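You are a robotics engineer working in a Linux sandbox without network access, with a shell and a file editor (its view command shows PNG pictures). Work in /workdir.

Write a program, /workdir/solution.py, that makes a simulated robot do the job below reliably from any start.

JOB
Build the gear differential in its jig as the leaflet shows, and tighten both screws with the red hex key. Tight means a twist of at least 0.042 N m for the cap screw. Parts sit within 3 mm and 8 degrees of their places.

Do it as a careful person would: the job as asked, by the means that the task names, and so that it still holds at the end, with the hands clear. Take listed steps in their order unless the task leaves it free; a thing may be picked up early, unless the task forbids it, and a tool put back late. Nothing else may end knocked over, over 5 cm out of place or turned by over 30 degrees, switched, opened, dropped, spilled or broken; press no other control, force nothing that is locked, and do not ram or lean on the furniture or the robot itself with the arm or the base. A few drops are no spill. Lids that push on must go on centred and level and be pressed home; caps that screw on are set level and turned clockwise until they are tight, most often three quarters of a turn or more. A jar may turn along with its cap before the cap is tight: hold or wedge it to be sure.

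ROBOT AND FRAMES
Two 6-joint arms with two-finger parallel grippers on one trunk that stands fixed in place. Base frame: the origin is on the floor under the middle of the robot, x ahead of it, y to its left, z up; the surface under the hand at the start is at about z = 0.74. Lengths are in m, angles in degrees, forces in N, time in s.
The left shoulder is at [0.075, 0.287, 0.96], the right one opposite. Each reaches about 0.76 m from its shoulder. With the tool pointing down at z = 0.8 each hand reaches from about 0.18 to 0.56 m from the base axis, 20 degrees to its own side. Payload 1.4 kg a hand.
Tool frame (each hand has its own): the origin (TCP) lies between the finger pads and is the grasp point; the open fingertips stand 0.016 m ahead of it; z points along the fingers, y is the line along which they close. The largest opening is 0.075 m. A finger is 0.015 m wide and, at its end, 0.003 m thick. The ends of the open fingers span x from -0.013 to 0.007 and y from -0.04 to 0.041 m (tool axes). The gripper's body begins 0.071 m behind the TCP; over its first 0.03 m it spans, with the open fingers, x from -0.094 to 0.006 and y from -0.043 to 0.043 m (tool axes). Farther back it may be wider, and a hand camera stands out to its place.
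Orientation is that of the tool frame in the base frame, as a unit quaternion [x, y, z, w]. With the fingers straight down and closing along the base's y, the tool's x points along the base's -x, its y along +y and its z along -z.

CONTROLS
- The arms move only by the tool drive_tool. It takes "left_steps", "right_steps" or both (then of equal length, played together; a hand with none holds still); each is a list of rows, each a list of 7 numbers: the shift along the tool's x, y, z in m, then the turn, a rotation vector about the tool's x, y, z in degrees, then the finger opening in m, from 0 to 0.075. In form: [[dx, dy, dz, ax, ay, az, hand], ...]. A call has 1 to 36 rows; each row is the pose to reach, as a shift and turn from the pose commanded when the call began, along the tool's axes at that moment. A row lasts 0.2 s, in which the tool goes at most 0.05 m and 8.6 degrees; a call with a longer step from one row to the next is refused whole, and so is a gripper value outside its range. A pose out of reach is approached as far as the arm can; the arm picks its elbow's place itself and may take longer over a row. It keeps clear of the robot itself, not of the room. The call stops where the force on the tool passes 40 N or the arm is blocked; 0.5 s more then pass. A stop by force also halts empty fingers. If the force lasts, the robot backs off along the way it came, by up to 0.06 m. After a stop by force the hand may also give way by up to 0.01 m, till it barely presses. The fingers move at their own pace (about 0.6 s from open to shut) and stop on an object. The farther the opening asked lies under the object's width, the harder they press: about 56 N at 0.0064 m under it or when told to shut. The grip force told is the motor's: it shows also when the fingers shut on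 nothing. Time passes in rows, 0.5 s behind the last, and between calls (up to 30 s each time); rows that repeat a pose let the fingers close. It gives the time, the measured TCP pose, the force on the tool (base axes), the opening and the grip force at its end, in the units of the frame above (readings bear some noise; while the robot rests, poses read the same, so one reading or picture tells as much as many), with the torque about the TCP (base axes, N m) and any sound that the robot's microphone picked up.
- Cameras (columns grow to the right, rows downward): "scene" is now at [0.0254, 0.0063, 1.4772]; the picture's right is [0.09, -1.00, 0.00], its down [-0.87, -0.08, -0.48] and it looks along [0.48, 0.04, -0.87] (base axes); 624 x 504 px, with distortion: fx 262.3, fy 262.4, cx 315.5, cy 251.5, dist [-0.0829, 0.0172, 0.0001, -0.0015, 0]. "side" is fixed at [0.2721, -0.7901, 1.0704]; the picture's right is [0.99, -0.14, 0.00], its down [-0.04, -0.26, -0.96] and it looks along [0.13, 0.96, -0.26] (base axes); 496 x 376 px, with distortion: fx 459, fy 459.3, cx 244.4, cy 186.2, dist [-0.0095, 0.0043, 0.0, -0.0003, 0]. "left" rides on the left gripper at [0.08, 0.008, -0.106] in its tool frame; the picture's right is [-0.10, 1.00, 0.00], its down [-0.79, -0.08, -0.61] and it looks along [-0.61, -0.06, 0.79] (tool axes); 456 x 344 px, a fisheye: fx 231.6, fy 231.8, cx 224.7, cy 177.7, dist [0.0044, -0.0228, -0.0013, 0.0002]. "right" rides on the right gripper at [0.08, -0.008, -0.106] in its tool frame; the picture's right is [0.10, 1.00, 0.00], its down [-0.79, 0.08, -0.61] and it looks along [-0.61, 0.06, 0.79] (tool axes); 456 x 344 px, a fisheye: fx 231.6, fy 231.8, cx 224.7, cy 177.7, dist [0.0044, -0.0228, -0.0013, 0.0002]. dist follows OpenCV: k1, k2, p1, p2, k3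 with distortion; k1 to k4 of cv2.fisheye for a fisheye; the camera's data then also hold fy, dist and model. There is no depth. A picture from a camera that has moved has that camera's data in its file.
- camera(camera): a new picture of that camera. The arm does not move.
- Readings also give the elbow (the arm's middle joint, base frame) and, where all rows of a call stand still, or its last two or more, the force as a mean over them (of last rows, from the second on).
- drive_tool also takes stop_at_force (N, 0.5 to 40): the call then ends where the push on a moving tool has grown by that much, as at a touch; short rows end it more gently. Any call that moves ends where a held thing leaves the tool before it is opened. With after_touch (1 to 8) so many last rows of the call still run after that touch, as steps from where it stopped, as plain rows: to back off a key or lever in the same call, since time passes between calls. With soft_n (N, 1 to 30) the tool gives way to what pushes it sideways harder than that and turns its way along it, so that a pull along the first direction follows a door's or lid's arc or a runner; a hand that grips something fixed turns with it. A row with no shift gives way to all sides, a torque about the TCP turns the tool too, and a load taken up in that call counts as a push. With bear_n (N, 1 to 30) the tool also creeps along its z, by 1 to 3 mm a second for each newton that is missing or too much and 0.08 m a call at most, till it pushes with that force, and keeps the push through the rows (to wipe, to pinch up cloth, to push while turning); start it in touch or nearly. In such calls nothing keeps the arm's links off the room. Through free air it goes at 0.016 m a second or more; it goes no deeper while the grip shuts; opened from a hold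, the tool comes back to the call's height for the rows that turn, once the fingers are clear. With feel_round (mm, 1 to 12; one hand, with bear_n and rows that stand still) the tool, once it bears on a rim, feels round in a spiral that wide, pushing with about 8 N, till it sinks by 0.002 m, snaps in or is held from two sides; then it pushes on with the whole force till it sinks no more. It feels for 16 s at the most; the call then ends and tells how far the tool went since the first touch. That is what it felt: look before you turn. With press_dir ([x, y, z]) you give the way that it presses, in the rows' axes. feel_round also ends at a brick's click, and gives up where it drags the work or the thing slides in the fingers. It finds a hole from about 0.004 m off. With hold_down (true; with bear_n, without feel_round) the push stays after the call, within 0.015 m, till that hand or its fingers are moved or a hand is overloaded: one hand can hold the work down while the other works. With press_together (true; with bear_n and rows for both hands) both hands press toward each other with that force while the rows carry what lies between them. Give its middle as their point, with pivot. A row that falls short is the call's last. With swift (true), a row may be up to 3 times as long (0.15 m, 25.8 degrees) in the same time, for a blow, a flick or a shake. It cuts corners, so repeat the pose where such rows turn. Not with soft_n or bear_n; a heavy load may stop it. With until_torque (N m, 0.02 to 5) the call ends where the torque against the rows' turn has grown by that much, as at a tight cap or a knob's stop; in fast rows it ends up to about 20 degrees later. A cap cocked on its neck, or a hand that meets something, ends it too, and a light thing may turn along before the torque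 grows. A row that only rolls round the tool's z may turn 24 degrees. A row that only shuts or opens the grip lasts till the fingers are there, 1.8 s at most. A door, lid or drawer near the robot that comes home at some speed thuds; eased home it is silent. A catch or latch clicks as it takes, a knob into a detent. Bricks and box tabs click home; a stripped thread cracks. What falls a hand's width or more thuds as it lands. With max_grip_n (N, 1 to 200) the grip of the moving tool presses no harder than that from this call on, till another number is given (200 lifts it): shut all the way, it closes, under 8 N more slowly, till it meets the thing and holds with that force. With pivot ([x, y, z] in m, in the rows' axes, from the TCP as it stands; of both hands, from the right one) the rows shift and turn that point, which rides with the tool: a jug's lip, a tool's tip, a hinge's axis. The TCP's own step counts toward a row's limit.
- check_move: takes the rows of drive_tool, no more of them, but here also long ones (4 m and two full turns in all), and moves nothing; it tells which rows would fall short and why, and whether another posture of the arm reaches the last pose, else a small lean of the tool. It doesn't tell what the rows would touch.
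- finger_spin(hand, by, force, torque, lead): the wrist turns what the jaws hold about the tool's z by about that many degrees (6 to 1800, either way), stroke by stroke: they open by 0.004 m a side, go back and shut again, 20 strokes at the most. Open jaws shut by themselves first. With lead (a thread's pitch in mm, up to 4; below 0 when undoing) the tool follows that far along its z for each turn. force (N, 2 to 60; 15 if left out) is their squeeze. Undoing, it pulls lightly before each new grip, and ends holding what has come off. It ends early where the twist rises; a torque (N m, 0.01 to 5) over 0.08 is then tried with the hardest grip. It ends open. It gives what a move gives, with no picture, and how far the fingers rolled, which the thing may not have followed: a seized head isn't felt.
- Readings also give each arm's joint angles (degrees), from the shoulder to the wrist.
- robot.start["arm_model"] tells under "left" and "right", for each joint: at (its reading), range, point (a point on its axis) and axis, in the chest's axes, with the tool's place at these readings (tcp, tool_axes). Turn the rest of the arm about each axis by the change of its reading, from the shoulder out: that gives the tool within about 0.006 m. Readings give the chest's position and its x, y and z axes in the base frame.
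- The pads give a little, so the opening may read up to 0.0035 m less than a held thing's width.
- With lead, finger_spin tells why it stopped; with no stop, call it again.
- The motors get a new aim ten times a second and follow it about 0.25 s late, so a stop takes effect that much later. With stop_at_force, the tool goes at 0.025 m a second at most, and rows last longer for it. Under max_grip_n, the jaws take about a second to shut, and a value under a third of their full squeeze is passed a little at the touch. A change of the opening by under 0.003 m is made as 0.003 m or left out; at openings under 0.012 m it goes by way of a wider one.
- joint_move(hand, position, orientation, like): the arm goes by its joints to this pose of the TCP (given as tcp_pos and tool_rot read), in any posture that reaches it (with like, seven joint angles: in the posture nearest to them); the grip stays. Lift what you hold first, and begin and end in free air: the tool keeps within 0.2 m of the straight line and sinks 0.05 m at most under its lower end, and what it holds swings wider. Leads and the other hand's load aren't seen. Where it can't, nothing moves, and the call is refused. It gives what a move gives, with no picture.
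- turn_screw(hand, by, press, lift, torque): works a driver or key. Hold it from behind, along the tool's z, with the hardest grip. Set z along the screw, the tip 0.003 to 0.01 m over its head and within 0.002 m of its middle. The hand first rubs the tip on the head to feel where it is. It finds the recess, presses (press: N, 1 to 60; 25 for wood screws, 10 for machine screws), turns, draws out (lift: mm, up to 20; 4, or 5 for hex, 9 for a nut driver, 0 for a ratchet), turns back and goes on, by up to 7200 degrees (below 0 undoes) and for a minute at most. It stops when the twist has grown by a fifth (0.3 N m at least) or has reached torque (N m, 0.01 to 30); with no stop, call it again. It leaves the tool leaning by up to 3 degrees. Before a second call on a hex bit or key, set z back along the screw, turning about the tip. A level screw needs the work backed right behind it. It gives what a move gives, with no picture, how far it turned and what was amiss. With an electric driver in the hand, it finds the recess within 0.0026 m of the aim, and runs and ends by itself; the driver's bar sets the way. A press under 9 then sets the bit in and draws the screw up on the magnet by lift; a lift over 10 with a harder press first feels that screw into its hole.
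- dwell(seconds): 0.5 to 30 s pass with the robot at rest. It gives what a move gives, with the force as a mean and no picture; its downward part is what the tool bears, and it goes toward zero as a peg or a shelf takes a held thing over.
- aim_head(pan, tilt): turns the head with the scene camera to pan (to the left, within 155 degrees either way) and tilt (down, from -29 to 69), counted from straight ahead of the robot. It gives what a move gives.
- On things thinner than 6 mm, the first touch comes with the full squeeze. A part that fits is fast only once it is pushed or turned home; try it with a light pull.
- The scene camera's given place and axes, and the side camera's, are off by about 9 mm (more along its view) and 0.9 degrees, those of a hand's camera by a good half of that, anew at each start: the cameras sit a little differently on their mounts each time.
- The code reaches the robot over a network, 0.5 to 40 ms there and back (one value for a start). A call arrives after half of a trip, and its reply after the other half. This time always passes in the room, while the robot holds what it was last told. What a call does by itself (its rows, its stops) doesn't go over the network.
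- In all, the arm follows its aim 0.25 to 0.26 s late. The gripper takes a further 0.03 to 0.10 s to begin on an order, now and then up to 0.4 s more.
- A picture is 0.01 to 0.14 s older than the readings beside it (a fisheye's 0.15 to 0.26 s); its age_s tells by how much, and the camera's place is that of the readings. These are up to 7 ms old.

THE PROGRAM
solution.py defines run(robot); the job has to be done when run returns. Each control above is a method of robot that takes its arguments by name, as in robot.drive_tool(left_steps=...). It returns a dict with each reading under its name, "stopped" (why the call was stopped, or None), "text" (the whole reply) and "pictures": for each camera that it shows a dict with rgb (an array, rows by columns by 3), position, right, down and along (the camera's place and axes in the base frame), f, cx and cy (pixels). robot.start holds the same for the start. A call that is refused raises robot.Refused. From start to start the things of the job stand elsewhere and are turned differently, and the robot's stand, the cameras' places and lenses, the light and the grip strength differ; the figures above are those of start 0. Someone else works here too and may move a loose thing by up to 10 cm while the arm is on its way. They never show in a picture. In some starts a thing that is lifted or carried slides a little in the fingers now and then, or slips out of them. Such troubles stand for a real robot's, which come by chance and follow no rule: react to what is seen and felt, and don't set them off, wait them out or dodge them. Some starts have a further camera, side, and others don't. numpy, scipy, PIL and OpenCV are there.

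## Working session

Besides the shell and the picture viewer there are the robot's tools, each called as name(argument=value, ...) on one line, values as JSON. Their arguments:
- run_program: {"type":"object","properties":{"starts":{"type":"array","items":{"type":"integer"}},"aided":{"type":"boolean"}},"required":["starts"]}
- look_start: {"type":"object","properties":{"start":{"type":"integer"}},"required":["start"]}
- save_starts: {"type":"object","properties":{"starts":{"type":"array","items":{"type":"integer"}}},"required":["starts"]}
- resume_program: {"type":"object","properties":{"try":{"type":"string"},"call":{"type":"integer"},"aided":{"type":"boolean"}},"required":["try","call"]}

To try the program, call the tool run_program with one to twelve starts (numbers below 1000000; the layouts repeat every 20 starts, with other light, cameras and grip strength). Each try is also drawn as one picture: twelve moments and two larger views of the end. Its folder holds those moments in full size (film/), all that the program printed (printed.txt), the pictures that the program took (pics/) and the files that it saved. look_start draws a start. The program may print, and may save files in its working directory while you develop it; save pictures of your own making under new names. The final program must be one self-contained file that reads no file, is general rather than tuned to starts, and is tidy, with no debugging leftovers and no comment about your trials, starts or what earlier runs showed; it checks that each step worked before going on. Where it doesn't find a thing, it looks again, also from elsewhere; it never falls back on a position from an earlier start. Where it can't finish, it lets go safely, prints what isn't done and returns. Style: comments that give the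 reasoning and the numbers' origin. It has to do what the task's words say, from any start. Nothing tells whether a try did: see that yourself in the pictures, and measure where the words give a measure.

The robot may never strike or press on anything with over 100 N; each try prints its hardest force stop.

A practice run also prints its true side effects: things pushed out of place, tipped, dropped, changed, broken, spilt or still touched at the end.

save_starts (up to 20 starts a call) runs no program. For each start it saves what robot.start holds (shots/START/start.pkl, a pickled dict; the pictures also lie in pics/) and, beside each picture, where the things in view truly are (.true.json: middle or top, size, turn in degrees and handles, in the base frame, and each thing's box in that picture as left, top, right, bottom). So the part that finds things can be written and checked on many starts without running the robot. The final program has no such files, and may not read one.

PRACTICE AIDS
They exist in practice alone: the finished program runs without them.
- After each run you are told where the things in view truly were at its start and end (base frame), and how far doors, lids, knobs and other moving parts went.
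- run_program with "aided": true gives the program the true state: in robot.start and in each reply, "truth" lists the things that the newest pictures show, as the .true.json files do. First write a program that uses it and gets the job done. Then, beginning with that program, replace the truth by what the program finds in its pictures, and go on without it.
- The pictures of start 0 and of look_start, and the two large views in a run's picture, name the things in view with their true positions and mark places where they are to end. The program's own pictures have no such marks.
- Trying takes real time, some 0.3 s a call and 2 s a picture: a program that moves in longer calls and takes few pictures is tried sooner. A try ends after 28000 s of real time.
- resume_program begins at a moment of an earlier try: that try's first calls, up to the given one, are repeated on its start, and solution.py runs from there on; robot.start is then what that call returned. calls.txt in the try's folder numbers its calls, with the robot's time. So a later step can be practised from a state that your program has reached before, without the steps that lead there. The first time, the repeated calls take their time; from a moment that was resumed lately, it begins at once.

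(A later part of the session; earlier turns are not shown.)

```bash
cd /workdir && cat src/d_view.py src/e_world.py
```

```text
# ---------------------------------------------------------------------------- pictures and fitting

class View:
    """A picture with its lens and the best known place of its camera (columns right, down, along)."""

    def __init__(self, pic):
        self.rgb = pic["rgb"]
        self.f, self.c = np.array([pic["f"], pic.get("fy", pic["f"])]), np.array([pic["cx"], pic["cy"]])
        self.k = np.array(pic.get("dist", np.zeros(5)), float)
        self.fisheye = pic.get("model") == "fisheye"
        U, _, Vt = np.linalg.svd(np.array([pic["right"], pic["down"], pic["along"]], float).T)
        self.told = frame(pic["position"], U @ Vt)
        self.T = self.told.copy()
        self.free = np.ones(self.rgb.shape[:2], np.uint8)
        self.own = []
        self.gain = np.ones(3, np.float32)
        self.cache = {}

    def bend(self, a):
        """Picture radius (in focal lengths) of a ray at the angle `a` from the optical axis."""
        k = self.k
        if self.fisheye:
            s = a * a
            return a * (1 + s * (k[0] + s * (k[1] + s * (k[2] + s * k[3]))))
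        r = np.tan(np.minimum(a, 1.15))
        return r * (1 + r * r * (k[0] + r * r * k[1]))

    def project(self, pts):
        p = (pts - self.T[:3, 3]) @ self.T[:3, :3]
        r = np.hypot(p[..., 0], p[..., 1]) + 1e-12
        return p[..., :2] * (self.bend(np.minimum(np.arctan2(r, p[..., 2]), 1.5)) / r)[..., None] * self.f + self.c

    def rays(self, px):
        m = (np.asarray(px, float) - self.c) / self.f
        r = np.hypot(m[..., 0], m[..., 1]) + 1e-12
        table = np.linspace(0, 1.5 if self.fisheye else 1.15, 300)
        a = np.interp(r, self.bend(table), table)
        return np.concatenate([m * (np.sin(a) / r)[..., None], np.cos(a)[..., None]], -1) @ self.T[:3, :3].T

    def on_plane(self, px, z):
        d = self.rays(px)
        return self.T[:3, 3] + d * ((z - self.T[2, 3]) / np.minimum(d[..., 2], -0.02))[..., None]

    def usable(self, px):
        h, w = self.free.shape
        x, y = np.rint(px[..., 0]).astype(int), np.rint(px[..., 1]).astype(int)
        return (x > 2) & (x < w - 3) & (y > 2) & (y < h - 3) & (self.free[y.clip(0, h - 1), x.clip(0, w - 1)] > 0)

    def balance(self):
        """Scales the channels so that the table looks like WOOD, whatever the light and exposure."""
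        h, w = self.free.shape
        px = np.stack(np.meshgrid(np.arange(10, w - 10, 5), np.arange(5, h - 10, 5)), -1).reshape(-1, 2)
        c = self.rgb[px[:, 1], px[:, 0]].astype(float) + 1
        warm = np.log(c[:, 0] / c[:, 2])
        wood = (warm > 0.2) & (warm < 0.9) & (c[:, 0] > 60) & (c[:, 1] > 0.7 * c[:, 0]) & self.usable(px)
        if wood.sum() > 50:
            self.gain = (WOOD / np.median(c[wood], 0)).astype(np.float32)
        self.cache = {}

    def smooth(self, blur):
        if blur not in self.cache:
            self.cache[blur] = cv2.GaussianBlur(self.rgb * self.gain, (0, 0), blur)
        return self.cache[blur]

    def sample(self, px, blur=0.6):
        grid = px.reshape(-1, px.shape[-2], 2).astype(np.float32)
        return cv2.remap(self.smooth(blur), grid, None, cv2.INTER_CUBIC if blur < 1 else cv2.INTER_LINEAR,
                         borderMode=cv2.BORDER_REPLICATE).reshape(px.shape[:-1] + (3,))


class Edges:
    """The edges of one thing that a view should show, with the colour step expected across each."""

    def __init__(self, view, thing, others=(), most=400):
        self.view, self.thing = view, thing
        eye = view.T[:3, 3]
        pts, tan, owner = thing.shape.outline(apply(inv(thing.T), eye))
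        pts, tan = apply(thing.T, pts), tan @ thing.T[:3, :3].T
        px = view.project(pts)
        way = view.project(pts + 1e-5 * tan) - px
        # An edge seen nearly end-on tells nothing.
        ok = np.flatnonzero(view.usable(px) & (norm(way, axis=1) * norm(pts - eye, axis=1) > 0.3e-5 * view.f[0]))
        if len(ok) > 2 * most:
            ok = ok[np.linspace(0, len(ok) - 1, 2 * most).astype(int)]
        pts, px, owner, n = pts[ok], px[ok], owner[ok], unit(way[ok] * 1e3)[:, ::-1] * [1, -1]
        scene = [thing] + [t for t in list(others) + view.own if t.name != thing.name]
        probes = view.rays(px[:, None] + np.array([-1.8, -0.15, 0.15, 1.8])[:, None] * n[:, None])
        depth, colour, which = (a.reshape((len(px), 4) + a.shape[1:]) for a in trace(scene, eye, probes.reshape(-1, 3)))
        step = colour[:, 2] - colour[:, 1]
        size = norm(step, axis=1)
        off = depth[:, 1:3] - norm(pts - eye, axis=1)[:, None]
        ok = (np.abs(off.min(1)) < 3.5 * MM) & (size > 25) & (which[:, 1:3] == 0).any(1)
        # Two edges closer than the lens's blur push each other's peaks apart, so they count less.
        crowd = (norm(colour[:, 0] - colour[:, 1], axis=1) + norm(colour[:, 3] - colour[:, 2], axis=1)) / (size + 1)
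        self.pts, self.px, self.n, self.owner = pts[ok], px[ok], n[ok], owner[ok]
        self.step, self.size, self.clean = unit(step[ok]), size[ok], 1 / (1 + 3 * crowd[ok] ** 2)
        self.rim = (which[ok, 1] != which[ok, 2])
        self.flow = np.stack([view.project(self.pts + 1e-5 * a) - self.px for a in np.eye(3)], -1) / 1e-5

    def motion(self, about):
        """Pixels moved (N x 2 x 6) for a shift of the thing and a turn about the point `about`."""
        return np.concatenate([self.flow, np.cross((self.pts - about)[:, None], self.flow)], -1)

    def response(self, px, blur):
        """From about -1 to 1: how well the picture shows each edge at the pixels `px` (... x N x 2)."""
        d = self.n * max(1.2, blur)
        change = self.view.sample(px + d, blur) - self.view.sample(px - d, blur)
        fit = (change * self.step).sum(-1)
        return np.tanh(fit / (0.3 * self.size + 8)) * np.abs(fit) / (norm(change, axis=-1) + 3)

    def measure(self, reach):
        """How far across each edge the picture shows it (pixels), and how much to trust that."""
        s = np.arange(-reach - 1, reach + 1.01, 0.5)
        line = self.view.sample(self.px[:, None] + s[:, None] * self.n[:, None])
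        change = line[:, 2:] - line[:, :-2]
        fit = (change * self.step[:, None]).sum(-1)
        a, b, c = fit[:, :-2], fit[:, 1:-1], fit[:, 2:]
        good = np.tanh(b / (0.15 * self.size[:, None] + 4)) * (b / (norm(change[:, 1:-1], axis=-1) + 1)) ** 2
        good = good * ((b >= a) & (b > c) & (b > 3))
        i = (good * np.exp(-0.5 * (s[2:-2] / reach) ** 2)).argmax(1)
        j = np.arange(len(i))
        a, b, c = a[j, i], b[j, i], c[j, i]
        return s[2:-2][i] + 0.25 * ((a - c) / np.minimum(a - 2 * b + c, -1e-6)).clip(-1, 1), good[j, i] * self.clean


EDGE_NOISE = 0.6  # pixels; wider than one edge point's scatter, as neighbouring points share their errors


def solve(J, r, w, info, pull, width):
    """Robust least squares for J d = r with a prior (information `info`, centred on `pull`)."""
    d = np.zeros(J.shape[1])
    for scale in (width, width, width * 0.6, width * 0.4, width * 0.25, 0, 0):
        k = w / (1 + ((r - J @ d) / max(scale, 0.5)) ** 2) ** 2 / EDGE_NOISE ** 2
        H = J.T @ (J * k[:, None]) + info
        d = np.linalg.solve(H, J.T @ (k * r) + info @ pull)
    return d, H


def search(sets, motions, cov, rounds=5, count=400):
    """The offset, within about two deviations `cov` of none, at which the edges match best."""
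    rng = np.random.default_rng(0)
    root = np.linalg.cholesky(cov)
    picks = [np.linspace(0, len(e.px) - 1, min(len(e.px), 90)).astype(int) for e in sets]
    thin = []
    for e, k in zip(sets, picks):
        t = object.__new__(Edges)
        t.view, t.px, t.n, t.step, t.size = e.view, e.px[k], e.n[k], e.step[k], e.size[k]
        thin.append(t)
    flows = [m[k] @ root for m, k in zip(motions, picks)]
    reach = math.sqrt(np.mean(np.concatenate([(f ** 2).sum((1, 2)) for f in flows])))
    best, width = np.zeros((1, len(cov))), 1.1
    for _ in range(rounds):
        z = np.r_[best, best[rng.integers(len(best), size=count)] + width * rng.standard_normal((count, len(cov)))]
        blur = min((1, 2, 3, 5, 8), key=lambda b: abs(b - 0.35 * width * reach))
        score = sum(t.response(t.px + np.moveaxis(f @ z.T, -1, 0), blur).sum(1) for t, f in zip(thin, flows))
        score = score / sum(len(k) for k in picks) - 0.004 * (z ** 2).sum(1)
        best, width = z[np.argsort(-score)[:12]], width * 0.5
    return root @ best[0]


def spread(mm, degrees):
    return np.diag(np.r_[np.broadcast_to(mm, 3) * MM, np.broadcast_to(degrees, 3) * RAD] ** 2)


def agreement(sets):
    """The share of the expected edges that the picture shows within about a pixel."""
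    total = hits = 0
    for e in sets:
        r, w = e.measure(2)
        total += e.clean.sum()
        hits += (np.minimum(w * 1.6, e.clean) * np.exp(-(r / 1.1) ** 4)).sum()
    return hits / (total + 2)


def locate_camera(view, marks, others, cov):
    """Moves the view's camera, from a guess with the covariance `cov`, to where the `marks` fit."""
    guess, info = view.T.copy(), np.linalg.inv(cov)
    wide = cov[3:, 3:].trace() + cov[:3, :3].trace() / 0.04 > 0.014 ** 2
    H, sets = info, []
    for reach in (None, 5, 3, 2) if wide else (4, 2):
        sets = [e for e in (Edges(view, t, others) for t in marks) if len(e.px) > 5]
        if not sets:
            return 0.0, cov
        motions = [-e.motion(view.T[:3, 3]) for e in sets]
        if reach is None:
            d = search(sets, motions, cov, 6, 600)
        else:
            J = np.concatenate([np.einsum("ni,nij->nj", e.n, m) for e, m in zip(sets, motions)])
            r, w = (np.concatenate(a) for a in zip(*(e.measure(reach) for e in sets)))
            d, H = solve(J, r, w, info, gap(guess, view.T), reach)
        view.T = nudge(view.T, d)
    for e in sets:
        e.px = view.project(e.pts)
    return agreement(sets), np.linalg.inv(H)


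def fit_thing(thing, views, others, cov, reaches=(None, 3, 2, 2), extra=None):
    """Moves `thing`, from a guess whose centre and turn have the covariance `cov`, to where the views show it.

    Returns the share of its edges that the views show there and the covariance that is left.
    """
    pivot = frame(thing.shape.mid)
    guess, info = thing.T @ pivot, np.linalg.inv(cov)
    H, sets = info, []
    for reach in reaches:
        sets = [e for e in (Edges(v, thing, others) for v in views) if len(e.px) > 3]
        if not sets:
            return 0.0, cov
        now = thing.T @ pivot
        motions = [e.motion(now[:3, 3]) for e in sets]
        if reach is None:
            d = search(sets, motions, cov, 4, 200)
        else:
            J = np.concatenate([np.einsum("ni,nij->nj", e.n, m) for e, m in zip(sets, motions)])
            r, w = (np.concatenate(a) for a in zip(*(e.measure(reach) for e in sets)))
            d, H = solve(J, r, w, info, gap(guess, now), reach)
        thing.T = nudge(now, d) @ inv(pivot)
    for e, m in zip(sets, motions):
        e.px = e.px + m @ d
    return agreement(sets), np.linalg.inv(H)


# ---------------------------------------------------------------------------- where things truly are

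class Arm:
    """One arm's readings, and the corrections that turn them into true places.

    The corrections are joint offsets (0-5), the shoulder's place (6-11), the camera's seat (12-17), sag under
    the arm's weight (18-21) and a slack (22-27) for the rest, which holds near the present pose only.
    """

    SLACK = np.r_[[0.8 * MM] * 3, [0.15 * RAD] * 3]
    DOUBT = np.r_[[2.5 * RAD] * 6, [10 * MM] * 3, [0.3 * RAD] * 3, 4 * MM, 3 * MM, 6 * MM, [0.35 * RAD] * 3,
                  [1.2 * RAD] * 4, SLACK]

    def __init__(self, start, name):
        self.name, self.chain, self.fix = name, Chain(start, name), np.zeros(len(self.DOUBT))
        self.opening = self.fingers = None
        self.read(start)
        self.seat = inv(self.chain.fk(self.q)) @ View(start["pictures"][name]).told

    def read(self, reply):
        told = frame(reply[self.name + "_tcp_pos"], Rotation.from_quat(reply[self.name + "_tool_rot"]).as_matrix())
        joints = self.chain.joints(reply[self.name + "_joint angles"])
        # The joint readings are rounded to 0.1 degree, 0.7 mm at the tool; the tool's place is read more finely.
        J, weight = self.chain.jacobian(joints), np.diag([1e4] * 3 + [5e2] * 3)
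        self.q = joints + np.linalg.lstsq(np.r_[weight @ J, 2e3 * np.eye(6)],
                                          np.r_[weight @ gap(told, self.chain.fk(joints)), np.zeros(6)], rcond=None)[0]
        self.force = np.array(reply[self.name + "_ft_force"])
        opening = reply[self.name + "_opening"]
        if self.opening is None or abs(opening - self.opening) > 0.15 * MM:
            self.opening, self.fingers = opening, finger_shape(opening)

    def bend(self, q, fix):
        fore = math.sin(q[1] + q[2] - self.chain.crank)
        return fix[:6] + [0, fix[18] * math.sin(q[1]) + fix[19] * fore, fix[20] * fore, fix[21] * math.sin(sum(q[1:4])), 0, 0]

    def stand(self, fix):
        return nudge(frame(self.chain.base), fix[6:12]) @ frame(-self.chain.base)

    def tool(self, q=None, fix=None):
        q, fix = self.q if q is None else q, self.fix if fix is None else fix
        return nudge(self.stand(fix) @ self.chain.fk(q + self.bend(q, fix)), fix[22:])

    def eye(self, fix=None):
        """The camera in the tool's frame."""
        return self.seat @ nudge(np.eye(4), (self.fix if fix is None else fix)[12:18])

    def joints_for(self, T, margin=3 * RAD):
        """The readings at which the tool is truly at T; None if they are not well within the arm's range."""
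        q = self.chain.ik(inv(self.stand(self.fix)) @ nudge(T, -self.fix[22:]))
        if q is None:
            return None
        q = q - self.bend(q - self.bend(q, self.fix), self.fix)
        # Near the stretched elbow small steps of the tool need large ones of the joints.
        fine = (q > self.chain.lo + margin).all() and (q < self.chain.hi - margin).all() and q[2] > self.chain.crank + 4 * margin
        return q if fine else None

    def leverage(self, about, camera=False):
        """How each correction shifts (at the point `about`) and turns what rides on the tool or on the camera."""
        def pose(fix):
            return self.tool(fix=fix) @ self.eye(fix) if camera else self.tool(fix=fix)
        T = pose(self.fix)
        steps = np.array([pose(self.fix + 1e-6 * e) for e in np.eye(len(self.fix))]) @ inv(T) - np.eye(4)
        return np.r_[(steps[:, :3] @ np.r_[about, 1]).T, steps[:, (2, 0, 1), (1, 2, 0)].T] / 1e-6

    def body(self, T=None, fingers=None):
        T = self.tool() if T is None else T
        return [Thing(self.name + " fingers", fingers or self.fingers, T), Thing(self.name + " palm", PALM, T),
                Thing(self.name + " lens", LENS, T @ self.seat)]


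class World:
    """The arms' corrections and the things' places, estimated together by a Kalman filter.

    The jig defines the frame. Every picture measures things against its camera, so what counts for a fit, the
    place of one thing against another, is known far better than the readings alone would tell.
    """

    def __init__(self, arms, names):
        self.arms, self.things, self.grips, self.slot = arms, {}, {}, {}
        n = 0
        for name, size in [(a.name, len(a.fix)) for a in arms] + [(name, 6) for name in names]:
            self.slot[name], n = slice(n, n + size), n + size
        self.P = np.zeros((n, n))
        for arm in arms:
            self.P[self.slot[arm.name], self.slot[arm.name]] = np.diag(arm.DOUBT ** 2)

    def put(self, thing, cov, arm=None):
        """Starts a thing afresh at its present place, in `arm`'s fingers if given; `cov` is in the base's axes."""
        s, turn = self.slot[thing.name], np.kron(np.eye(2), thing.T[:3, :3])
        self.P[s], self.P[:, s] = 0, 0
        self.P[s, s] = turn.T @ cov @ turn
        self.things[thing.name] = thing
        self.grips.pop(thing.name, None)
        if arm:
            self.grips[thing.name] = arm, inv(arm.tool()) @ thing.T

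    def loosen(self, thing, cov):
        s, turn = self.slot[thing.name], np.kron(np.eye(2), thing.T[:3, :3])
        self.P[s, s] += turn.T @ cov @ turn

    def forget(self, name):
        self.things.pop(name, None)
        self.grips.pop(name, None)

    def held(self, arm):
        return next((self.things[name] for name, (a, _) in self.grips.items() if a is arm), None)

    def slacken(self, arm, cov):
        s = slice(self.slot[arm.name].stop - 6, self.slot[arm.name].stop)
        self.P[s, s] += cov

    def read(self, reply):
        for arm in self.arms:
            before = arm.q
            arm.read(reply)
            way = np.abs(arm.q - before) @ [1, 1, 1, 0.6, 0.6, 0.3]
            # The slack is forgotten over some 25 degrees of joint travel, and play shows at the least movement.
            keep = math.exp(-way / (25 * RAD) - 0.02 * min(1, way / (0.7 * RAD)))
            s = slice(self.slot[arm.name].stop - 6, self.slot[arm.name].stop)
            arm.fix[22:] *= keep
            self.P[s] *= keep
            self.P[:, s] *= keep
            self.slacken(arm, np.diag(arm.SLACK ** 2) * (1 - keep ** 2))
        self.carry()

    def carry(self):
        for name, (arm, grip) in self.grips.items():
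            self.things[name].T = arm.tool() @ grip

    def correct(self, A, S, found, left):
        """Takes in that the quantity A x, of covariance S, was `found`, with the covariance `left`."""
        K = self.P @ A.T @ np.linalg.inv(S)
        self.P -= K @ (S - left) @ K.T
        x = K @ found
        for arm in self.arms:
            arm.fix += x[self.slot[arm.name]]
        for name, thing in self.things.items():
            mid = frame(thing.shape.mid)
            step = mid @ nudge(np.eye(4), x[self.slot[name]]) @ inv(mid)
            thing.T = thing.T @ step
            if name in self.grips:
                self.grips[name] = self.grips[name][0], self.grips[name][1] @ step
        self.carry()

    def leverage(self, thing, about):
        """How the state shifts (at the point `about`) and turns a thing."""
        A = np.zeros((6, len(self.P)))
        if thing.name in self.slot:
            R = thing.T[:3, :3]
            A[:, self.slot[thing.name]] = np.block([[R, np.cross(R.T, about - thing.centre()).T], [0 * R, R]])
        arm = self.grips[thing.name][0] if thing.name in self.grips else next(
            (a for a in self.arms if thing.name == a.name + " fingers"), None)
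        if arm:
            A[:, self.slot[arm.name]] = arm.leverage(about)
        return A

    def doubt(self, a, b, about):
        """The covariance of thing a's place against thing b's, at the point `about`."""
        A = self.leverage(a, about) - self.leverage(b, about)
        return A @ self.P @ A.T

    def scene(self, arm):
        """Everything that `arm`'s camera can see or that can hide something from it."""
        return list(self.things.values()) + [t for a in self.arms for t in a.body()[:1 if a is arm else 3]]

    def orient(self, arm, view, marks):
        """Finds the camera roughly from all marks at once, while its place is too vague for any single one."""
        A = np.zeros((6, len(self.P)))
        A[:, self.slot[arm.name]] = arm.leverage(view.T[:3, 3], True)
        S = A @ self.P @ A.T
        if S[3:, 3:].trace() < (0.8 * RAD) ** 2:
            return True
        if locate_camera(view, marks, self.scene(arm), S)[0] < 0.4:
            return False
        noise = spread(3, 0.6)
        self.correct(A, S + noise, gap(view.T, arm.tool() @ arm.eye()), 0 * S)
        return True

    def measure(self, arm, view, thing, need):
        """Fits one thing in a picture and takes that in if at least the share `need` of its edges shows.

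        Returns that share, or None if too little of the thing can be seen from there to tell.
        """
        view.T, scene, centre = arm.tool() @ arm.eye(), self.scene(arm), thing.centre()
        ray = centre - view.T[:3, 3]
        if unit(ray) @ view.T[:3, 2] < 0.25:
            return None
        edges = Edges(view, thing, scene)
        if edges.clean.sum() < 10:
            return None
        A = self.leverage(thing, centre)
        A[:, self.slot[arm.name]] -= arm.leverage(centre, True)
        # Blur and glare move outlines by some tenths of a pixel: that mostly looks like another distance.
        pixel, size = norm(ray) / view.f[0], 2 * edges.px.std(0).max() + 3
        S = A @ self.P @ A.T + spread(0.12 * pixel / MM, 0.25 / size / RAD)
        S[:3, :3] += np.outer(ray, ray) * (0.3 / size) ** 2
        flow = edges.motion(centre)
        vague = math.sqrt(np.einsum("nij,jk,nik->", flow, S, flow) / len(flow))
        trial = thing.at(thing.T)
        score, left = fit_thing(trial, [view], scene, S, (None, 3, 2, 2) if vague > 2 else (3, 2))
        mid = frame(thing.shape.mid)
        found = gap(trial.T @ mid, thing.T @ mid)
        self.last = found, vague, found @ np.linalg.solve(S, found)  #dev
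        if score >= need:
            self.correct(A, S, found, left)
            view.T = arm.tool() @ arm.eye()
        return score
```

```bash
cd /workdir && cat src/f_motion.py src/g_cell.py
```

```text
# ---------------------------------------------------------------------------- moving

class Trouble(Exception):
    """A step did not work out."""


def between(A, B, f):
    return nudge(A, gap(B, A) * f)


def lifted(T, by):
    """T moved by a vector, or straight up by a number."""
    return frame(T[:3, 3] + (by * Z if np.isscalar(by) else by), T[:3, :3])


class Hand(Arm):
    """Drives one arm against its friction.

    A joint stays put until its command is about BAND ahead, then follows that far behind. So the command leads
    each joint by its band while it is to move, and returns to the joint afterwards.
    """

    BAND = np.array([0.3, 1.9, 0.85, 1.1, 0.9, 0.7]) * RAD
    STIFFNESS = np.array([80, 80, 80, 10, 10, 10])  # N m per radian, from pressing on the table
    SCATTER = np.array([0.06, 0.25, 0.4, 0.15, 0.1, 0.1]) * RAD  # of a small step, as the joint breaks free

    def __init__(self, robot, name):
        super().__init__(robot.start, name)
        self.robot, self.world = robot, None
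        self.aim, self.exact, self.jaws = self.chain.fk(self.q), False, min(self.opening, 0.075)
        # Friction differs from arm to arm, so these are learnt as it moves, for either way round: the lead
        # while gliding, and the lead that breaks a joint free in a short or a long kick.
        self.band = np.array([self.BAND * 0.85] * 2)
        self.stiction = np.array([[self.BAND * 1.35] * 2, [self.BAND * [1.5, 0.9, 1, 1, 1, 1]] * 2])

    def call(self, control, **arguments):
        reply = getattr(self.robot, control)(**arguments)
        self.world.read(reply)
        return reply

    def resync(self):
        """Makes the commanded pose known again, after a stop or a control that chose its own way. Free air only."""
        for rise in (0, 0.004, 0.01):
            T = lifted(self.chain.fk(self.q), rise)
            try:
                self.call("joint_move", hand=self.name, position=T[:3, 3].tolist(), like=self.chain.reading(self.q),
                          orientation=Rotation.from_matrix(T[:3, :3]).as_quat().tolist())
                self.aim, self.exact = T, True
                return
            except self.robot.Refused:
                continue

    def play(self, commands, **options):
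        """Runs rows through these commanded joints. Returns the last reply."""
        poses = [self.aim]
        for q in commands:
            T, last = self.chain.fk(q), poses[-1]
            step = gap(T, last)
            n = math.ceil(max(norm(step[:3]) / 0.048, norm(step[3:]) / (8.3 * RAD), 1e-9))
            poses += [between(last, T, (i + 1) / n) for i in range(n)]
        for first in range(0, len(poses) - 1, 36):
            part = [inv(poses[first]) @ T for T in poses[first + 1:first + 37]]
            rows = [[*D[:3, 3], *(rotvec(D) / RAD), self.jaws] for D in part]
            reply = self.call("drive_tool", **{self.name + "_steps": np.array(rows).tolist()}, **options)
            if reply["stopped"] or "out of reach" in reply["text"] or "bear_n" in options:
                self.aim, self.exact = self.chain.fk(self.q), False
                return reply
        self.aim = poses[-1]
        return reply

    def lead(self, q, force, tip):
        """How far the command must lie beyond the joints q to exert `force` at the point `tip` of the tool."""
        T, pts, axes = self.chain.links(q)
        return np.cross(axes, apply(T, tip) - pts) @ force / self.STIFFNESS

    def line(self, goal, start=None):
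        """Joints along the straight line to the true pose `goal`, or None if the arm can't follow it."""
        start = self.tool() if start is None else start
        step = gap(goal, start)
        n = math.ceil(max(norm(step[:3]) / 0.012, norm(step[3:]) / (4 * RAD), 1e-9))
        path = [self.joints_for(between(start, goal, (i + 1) / n), 1.5 * RAD) for i in range(n)]
        return None if any(q is None for q in path) else path

    def paced(self, path, pace):
        """The joint path from the present pose, cut into rows of `pace` metres that start and end gently."""
        path = np.array([self.q] + list(path))
        poses = [self.chain.fk(q) for q in path]
        steps = np.array([gap(b, a) for a, b in zip(poses, poses[1:])])
        length = np.r_[0, np.cumsum(np.maximum(norm(steps[:, :3], axis=1), 0.3 * norm(steps[:, 3:], axis=1)) + 1e-9)]
        n = math.ceil(length[-1] / pace)
        speed = np.minimum(1, np.minimum(np.arange(1, n + 3), np.arange(n + 2, 0, -1)) / 2.5) if n > 1 else np.ones(1)
        marks = np.r_[0, np.cumsum(speed)] / speed.sum() * length[-1]
        return np.array([np.interp(marks, length, column) for column in path.T]).T

    def led(self, path):
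        """The commands that take the joints along a path (after its first point) in spite of their friction."""
        way = np.clip(np.diff(path, axis=0) / (0.04 * RAD), -1, 1)
        return np.clip(path[1:] + way * np.where(way > 0, self.band[1], self.band[0]), self.chain.lo + 0.003, self.chain.hi - 0.003)

    def glide(self, path, pace=0.03, free=True):
        """Follows a joint path and comes to rest, so that a picture taken next is a still one."""
        if path is None:
            raise Trouble(f"the {self.name} arm can't reach there")
        path = self.paced(path, pace)
        commands = list(self.led(path))
        reply = self.play(commands + commands[-1:] * 2 + [path[-1]])
        if self.exact and free:
            last = path[-1] - path[max(0, len(path) - 5)]
            which = (last > 0).astype(int), range(6)
            clear = (np.abs(last) > 0.5 * RAD) & (last * (path[-1] - path[-2]) > 0.03 * RAD * np.abs(last))
            self.band[which] += 0.5 * np.clip((path[-1] - self.q) * np.sign(last), -0.8 * RAD, 0.8 * RAD) * clear
            self.band = np.clip(self.band, 0.3 * self.BAND, 1.8 * self.BAND)
        if (np.abs(self.q - path[-1]) > self.BAND + 1.2 * RAD).any():
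            print("glide off", self.name, (self.q - path[-1]) / RAD, reply["stopped"], reply["text"][:200].split("left_tcp")[0])  #dev
        return reply

    def slide(self, goal, pace=0.02, free=True):
        return self.glide(self.line(goal), pace, free)

    def inch(self, step):
        """Turns joints by small amounts, each with a short kick that barely breaks it free."""
        before, long = self.q, (np.abs(step) > 0.7 * RAD) | (np.arange(6) == 0)
        which, gain = (long.astype(int), (step > 0).astype(int), range(6)), np.where(long, 1.0, 0.5)
        kick, rows = np.sign(step) * self.stiction[which] + step / gain, np.where(long, 3, 1)
        self.play([before + np.where(rows > i, kick, step) for i in range(rows[step != 0].max() + 2)])
        short = np.abs(step) - np.sign(step) * (self.q - before)
        self.stiction[which] += 0.5 * np.clip(short / gain, -0.4 * RAD, 0.4 * RAD)
        self.stiction = np.clip(self.stiction, 0.5 * self.BAND, 2.4 * self.BAND)

    def settle(self, goal, point, allow, tries=8):
        """Brings the tool to the true pose `goal` within `allow` (shift at `point`, turn; base axes).

        Each round uses only the joints whose gain outweighs their scatter. Returns whether it got there.
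        """
        for _ in range(tries):
            T = self.tool()
            tip = apply(inv(goal), point)
            error = np.r_[point - apply(T, tip), gap(goal, T)[3:]] / allow
            if np.abs(error).max() < 1 or _ == tries - 1: print("  settle", _, (error * allow * SC).round(2))  #dev
            if np.abs(error).max() < 1:
                return True
            J = self.chain.jacobian(self.q)
            J[:3] += np.cross(J[3:].T, apply(T, tip) - T[:3, 3]).T
            J, best = J / allow[:, None], None
            for choice in range(1, 64):
                used = np.array([choice >> j & 1 for j in range(6)], bool)
                step = np.zeros(6)
                step[used] = np.linalg.solve(J[:, used].T @ J[:, used] + np.eye(used.sum()) * (0.2 / RAD) ** 2, J[:, used].T @ error)
                cost = 3 * norm(error - J @ step) ** 2 + ((J * self.SCATTER)[:, used] ** 2).sum()
                if best is None or cost < best[0]:
                    best = cost, step
            self.inch(best[1])
        return False

    def grip(self, opening, force=200, wait=5):
        self.jaws = opening
        return self.call("drive_tool", **{self.name + "_steps": [[0, 0, 0, 0, 0, 0, opening]] * wait}, max_grip_n=force)


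# ---------------------------------------------------------------------------- the work place

KIND = {"jig": "jig", "gear board": "gear board", "flange board": "flange board", "case": "case", "lower sun": "sun",
        "cross": "cross", "upper sun": "sun", "gasket": "gasket", "ring": "ring", "first screw": "screw",
        "second screw": "screw", "key": "key", "bearing": "bearing", "cup": "cup"}
MARKS = ("jig", "gear board", "flange board")
LIMB = 0.045  # half the thickness of an arm's links


def pointing(p, roll=0.0, pitch=0.0, side=0.0):
    """A tool frame at p with the fingers down, rolled about the vertical, then leaned (degrees)."""
    return frame(p, rz(roll * RAD) @ rx(side * RAD) @ ry((180 - pitch) * RAD))


def apart(a, b, far=0.04):
    """The gap between two things; gaps over `far` are given as `far`."""
    if norm(a.centre() - b.centre()) > a.shape.radius + b.shape.radius + far:
        return far
    for one, other in ((a, b), (b, a)):
        pts = apply(inv(other.T) @ one.T, one.shape.skin)
        pts = pts[((pts > other.shape.lo - far) & (pts < other.shape.hi + far)).all(1)]
        if len(pts):
            far = min(far, other.shape.distance(pts).min())
    return far


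def lowest(thing):
    return (thing.shape.skin @ thing.T[2, :3]).min() + thing.T[2, 3]


class Cell:
    """Both hands in their surroundings: looking, and getting about without touching anything."""

    def __init__(self, robot):
        self.robot, self.rng, self.views, self.walls = robot, np.random.default_rng(0), [], []
        self.left, self.right = self.hands = Hand(robot, "left"), Hand(robot, "right")
        self.world = self.left.world = self.right.world = World(self.hands, KIND)
        self.things = self.world.things
        self.firm = list(MARKS)  # things whose places can be trusted to steady a picture

    def other(self, hand):
        return self.left if hand is self.right else self.right

    def picture(self, hand):
        view = View(self.robot.camera(camera=hand.name)["pictures"][hand.name])
        view.T = hand.tool() @ hand.eye()
        # The gripper's rails hide all below a third of a focal length; the lens's circle ends at 0.98.
        y, x = np.indices(view.free.shape)
        view.free[(y > view.c[1] + 0.3 * view.f[1]) | (np.hypot(x - view.c[0], y - view.c[1]) > 0.96 * view.f[0])] = 0
        view.balance()
        return view

    def look(self, hand, *wanted, need=0.45):
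        """Takes a picture, finds its camera by the firm things, then measures the wanted ones. Returns their scores."""
        view, world = self.picture(hand), self.world
        eye = world.slot[hand.name].start + 12
        if world.P.diagonal()[eye:eye + 3].max() > (0.6 * MM) ** 2 and not world.held(hand):
            world.measure(hand, view, hand.body()[0], 0.4)
        firm = [self.things[name] for name in self.firm if name in self.things and self.things[name] not in wanted]
        firm.sort(key=lambda t: norm(t.centre() - view.T[:3, 3]) / math.sqrt(t.shape.radius))
        view.T = hand.tool() @ hand.eye()
        seen = {}
        if world.orient(hand, view, firm):
            for thing in firm + list(wanted):
                if thing.name in MARKS or thing in wanted or norm(thing.centre() - view.T[:3, 3]) < 0.22:
                    world.last = None  #dev
                    seen[thing.name] = world.measure(hand, view, thing, need if thing in wanted else 0.5)
                    seen[thing.name + "#"] = world.last  #dev
        view.T, view.own = hand.tool() @ hand.eye(), world.scene(hand)[len(self.things):]
        view.cache, view.steady = {}, any((seen.get(t.name) or 0) >= 0.5 for t in firm)
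        self.views.append(view)
        dev_look(self, hand, view, seen, wanted)  #dev
        return [seen.get(thing.name) for thing in wanted]

    def limbs(self, hand, q):
        pts = hand.chain.links(q + hand.bend(q, hand.fix))[1]
        pts[0] = pts[0] - 0.16 * Z  # the shoulder stands on a post
        return np.concatenate([np.linspace(pts[i], pts[i + 1], n) for i, n in ((0, 4), (1, 6), (2, 6), (3, 2))])

    def room(self, hand, q, fingers=None, load=None, skip=(), extra=(), far=0.04):
        """The least gap between the arm at the joints q, with `load` (a thing and its grip), and all else."""
        T, other = hand.tool(q), self.other(hand)
        own = hand.body(T, fingers) + ([load[0].at(T @ load[1])] if load else [])
        rest = [t for t in self.things.values() if t.name not in skip and t.name != own[-1].name] + list(extra) + self.walls
        limbs = self.limbs(hand, q)
        far = min([far] + [lowest(t) - TABLE for t in own] + [t.distance(limbs).min() - LIMB for t in self.walls]
                  + [t.distance(limbs[:7]).min() - LIMB for t in own])
        if other.name not in skip:
            theirs, body = self.limbs(other, other.q), other.body()
            # The robot refuses to come near itself, so the arms keep a further 15 mm apart.
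            far = min([far + 0.015, norm(limbs[:, None] - theirs, axis=2).min() - 2 * LIMB]
                      + [t.distance(limbs).min() - LIMB for t in body] + [t.distance(theirs).min() - LIMB for t in own]
                      + [apart(a, b, far + 0.015) for a in own for b in body]) - 0.015
        for a in own:
            for b in rest:
                far = apart(a, b, far)
        return far

    def load(self, hand):
        thing = self.world.held(hand)
        return thing and (thing, self.world.grips[thing.name][1])

    def raised(self, hand, q, height):
        """Joints for the pose at q lifted by `height`, drawn in toward the shoulder as far as the reach needs."""
        T = hand.tool(q)
        inward = unit((hand.chain.base - T[:3, 3]) * [1, 1, 0])
        tries = (hand.joints_for(lifted(T, height * (Z + k * inward)), 1.5 * RAD) for k in (0, 0.25, 0.5, 1))
        return next((found for found in tries if found is not None), None)

    def route(self, hand, goal):
        """A joint path to the joints `goal` that keeps 25 mm from everything, or as much as its ends allow."""
        load = self.load(hand)
        ends = [min(0.025, self.room(hand, q, load=load)) for q in (hand.q, goal)]
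        places = [hand.tool(q)[:3, 3] for q in (hand.q, goal)]

        def spare(corners, least):
            worst, path = 1.0, []
            for a, b in zip(corners, corners[1:]):
                path += list(np.linspace(a, b, 2 + int(np.abs(b - a) @ [1, 1, 1, 0.6, 0.6, 0.4] / (3 * RAD)))[1:])
            for i in self.rng.permutation(len(path)):
                p = hand.tool(path[i])[:3, 3]
                need = min([0.025] + [end - 0.003 + 0.25 * norm(p - place) for end, place in zip(ends, places)])
                worst = min(worst, self.room(hand, path[i], load=load, far=0.026) - need)
                if worst < least:
                    break
            return worst, path

        best = -1.0, None
        heights = [(0, 0), (0.04, 0), (0, 0.04), (0.04, 0.04), (0.08, 0.04), (0.04, 0.08), (0.09, 0.09), (0.14, 0.14)]
        for i, (up, down) in enumerate(heights + list(self.rng.uniform(0, 0.14, (40, 2)))):
            corners = [hand.q, self.raised(hand, hand.q, up), self.raised(hand, goal, down), goal]
            if i >= len(heights):
                corners.insert(2, hand.joints_for(pointing(self.rng.uniform([0.2, -0.15, 0.92], [0.42, 0.15, 1.05])
                                                           + hand.chain.base[1] * Y, self.rng.uniform(-60, 60))))
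            best = max(best, spare([q for q in corners if q is not None], best[0]), key=lambda found: found[0])
            if best[0] >= 0:
                break
        if best[0] < 0: print("route", hand.name, i, round(best[0] * 1e3, 1), np.round(ends, 3))  #dev
        return best[1] if best[0] > -0.012 else None

    def travel(self, hand, goal):
        """Takes the hand through free air to the true pose `goal`."""
        q = hand.joints_for(goal, 1.5 * RAD)
        if not hand.exact:
            hand.resync()
        hand.glide(None if q is None else self.route(hand, q), 0.03 if self.world.held(hand) else 0.04)

    def park(self, hand):
        self.travel(hand, pointing([0.25, math.copysign(0.42, hand.chain.base[1]), 0.98]))

    def behold(self, hand, point, bearing, slope, distance, *wanted):
        """Looks at `point` from about that distance, along a ray of about that bearing and slope from the vertical.

        The point comes to lie 22 degrees above the picture's middle, clear of the fingers. Returns the scores of
        the wanted things, or None if there is no such view.
        """
        eye = hand.eye()
        ray = eye[:3, :3] @ unit([0, -0.4, 1])
        changes = itertools.product(range(-120, 121, 20), range(-30, 31, 10), (0, 0.025, 0.05), (0, -20, 20))
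        blocks = [t for t in self.things.values() if t.distance(point) > 0.025]
        for turn, lean, farther, side in sorted(changes, key=lambda c: norm(np.array(c) / [40, 15, 0.03, 15])):
            T = pointing(point, bearing + turn, slope + lean - 15, side) @ frame(-eye[:3, 3] - ray * (distance + farther))
            q, camera = hand.joints_for(T, 6 * RAD), apply(T, eye[:3, 3])
            if (q is not None and self.room(hand, q, SHAPES["open"], self.load(hand), far=0.025) >= 0.025
                    and trace(blocks, camera, unit(point - camera)[None])[0][0] > distance + farther - 0.03):
                hand.jaws = hand.jaws if self.world.held(hand) else 0.075
                self.travel(hand, T)
                return self.look(hand, *wanted)
        return None
```

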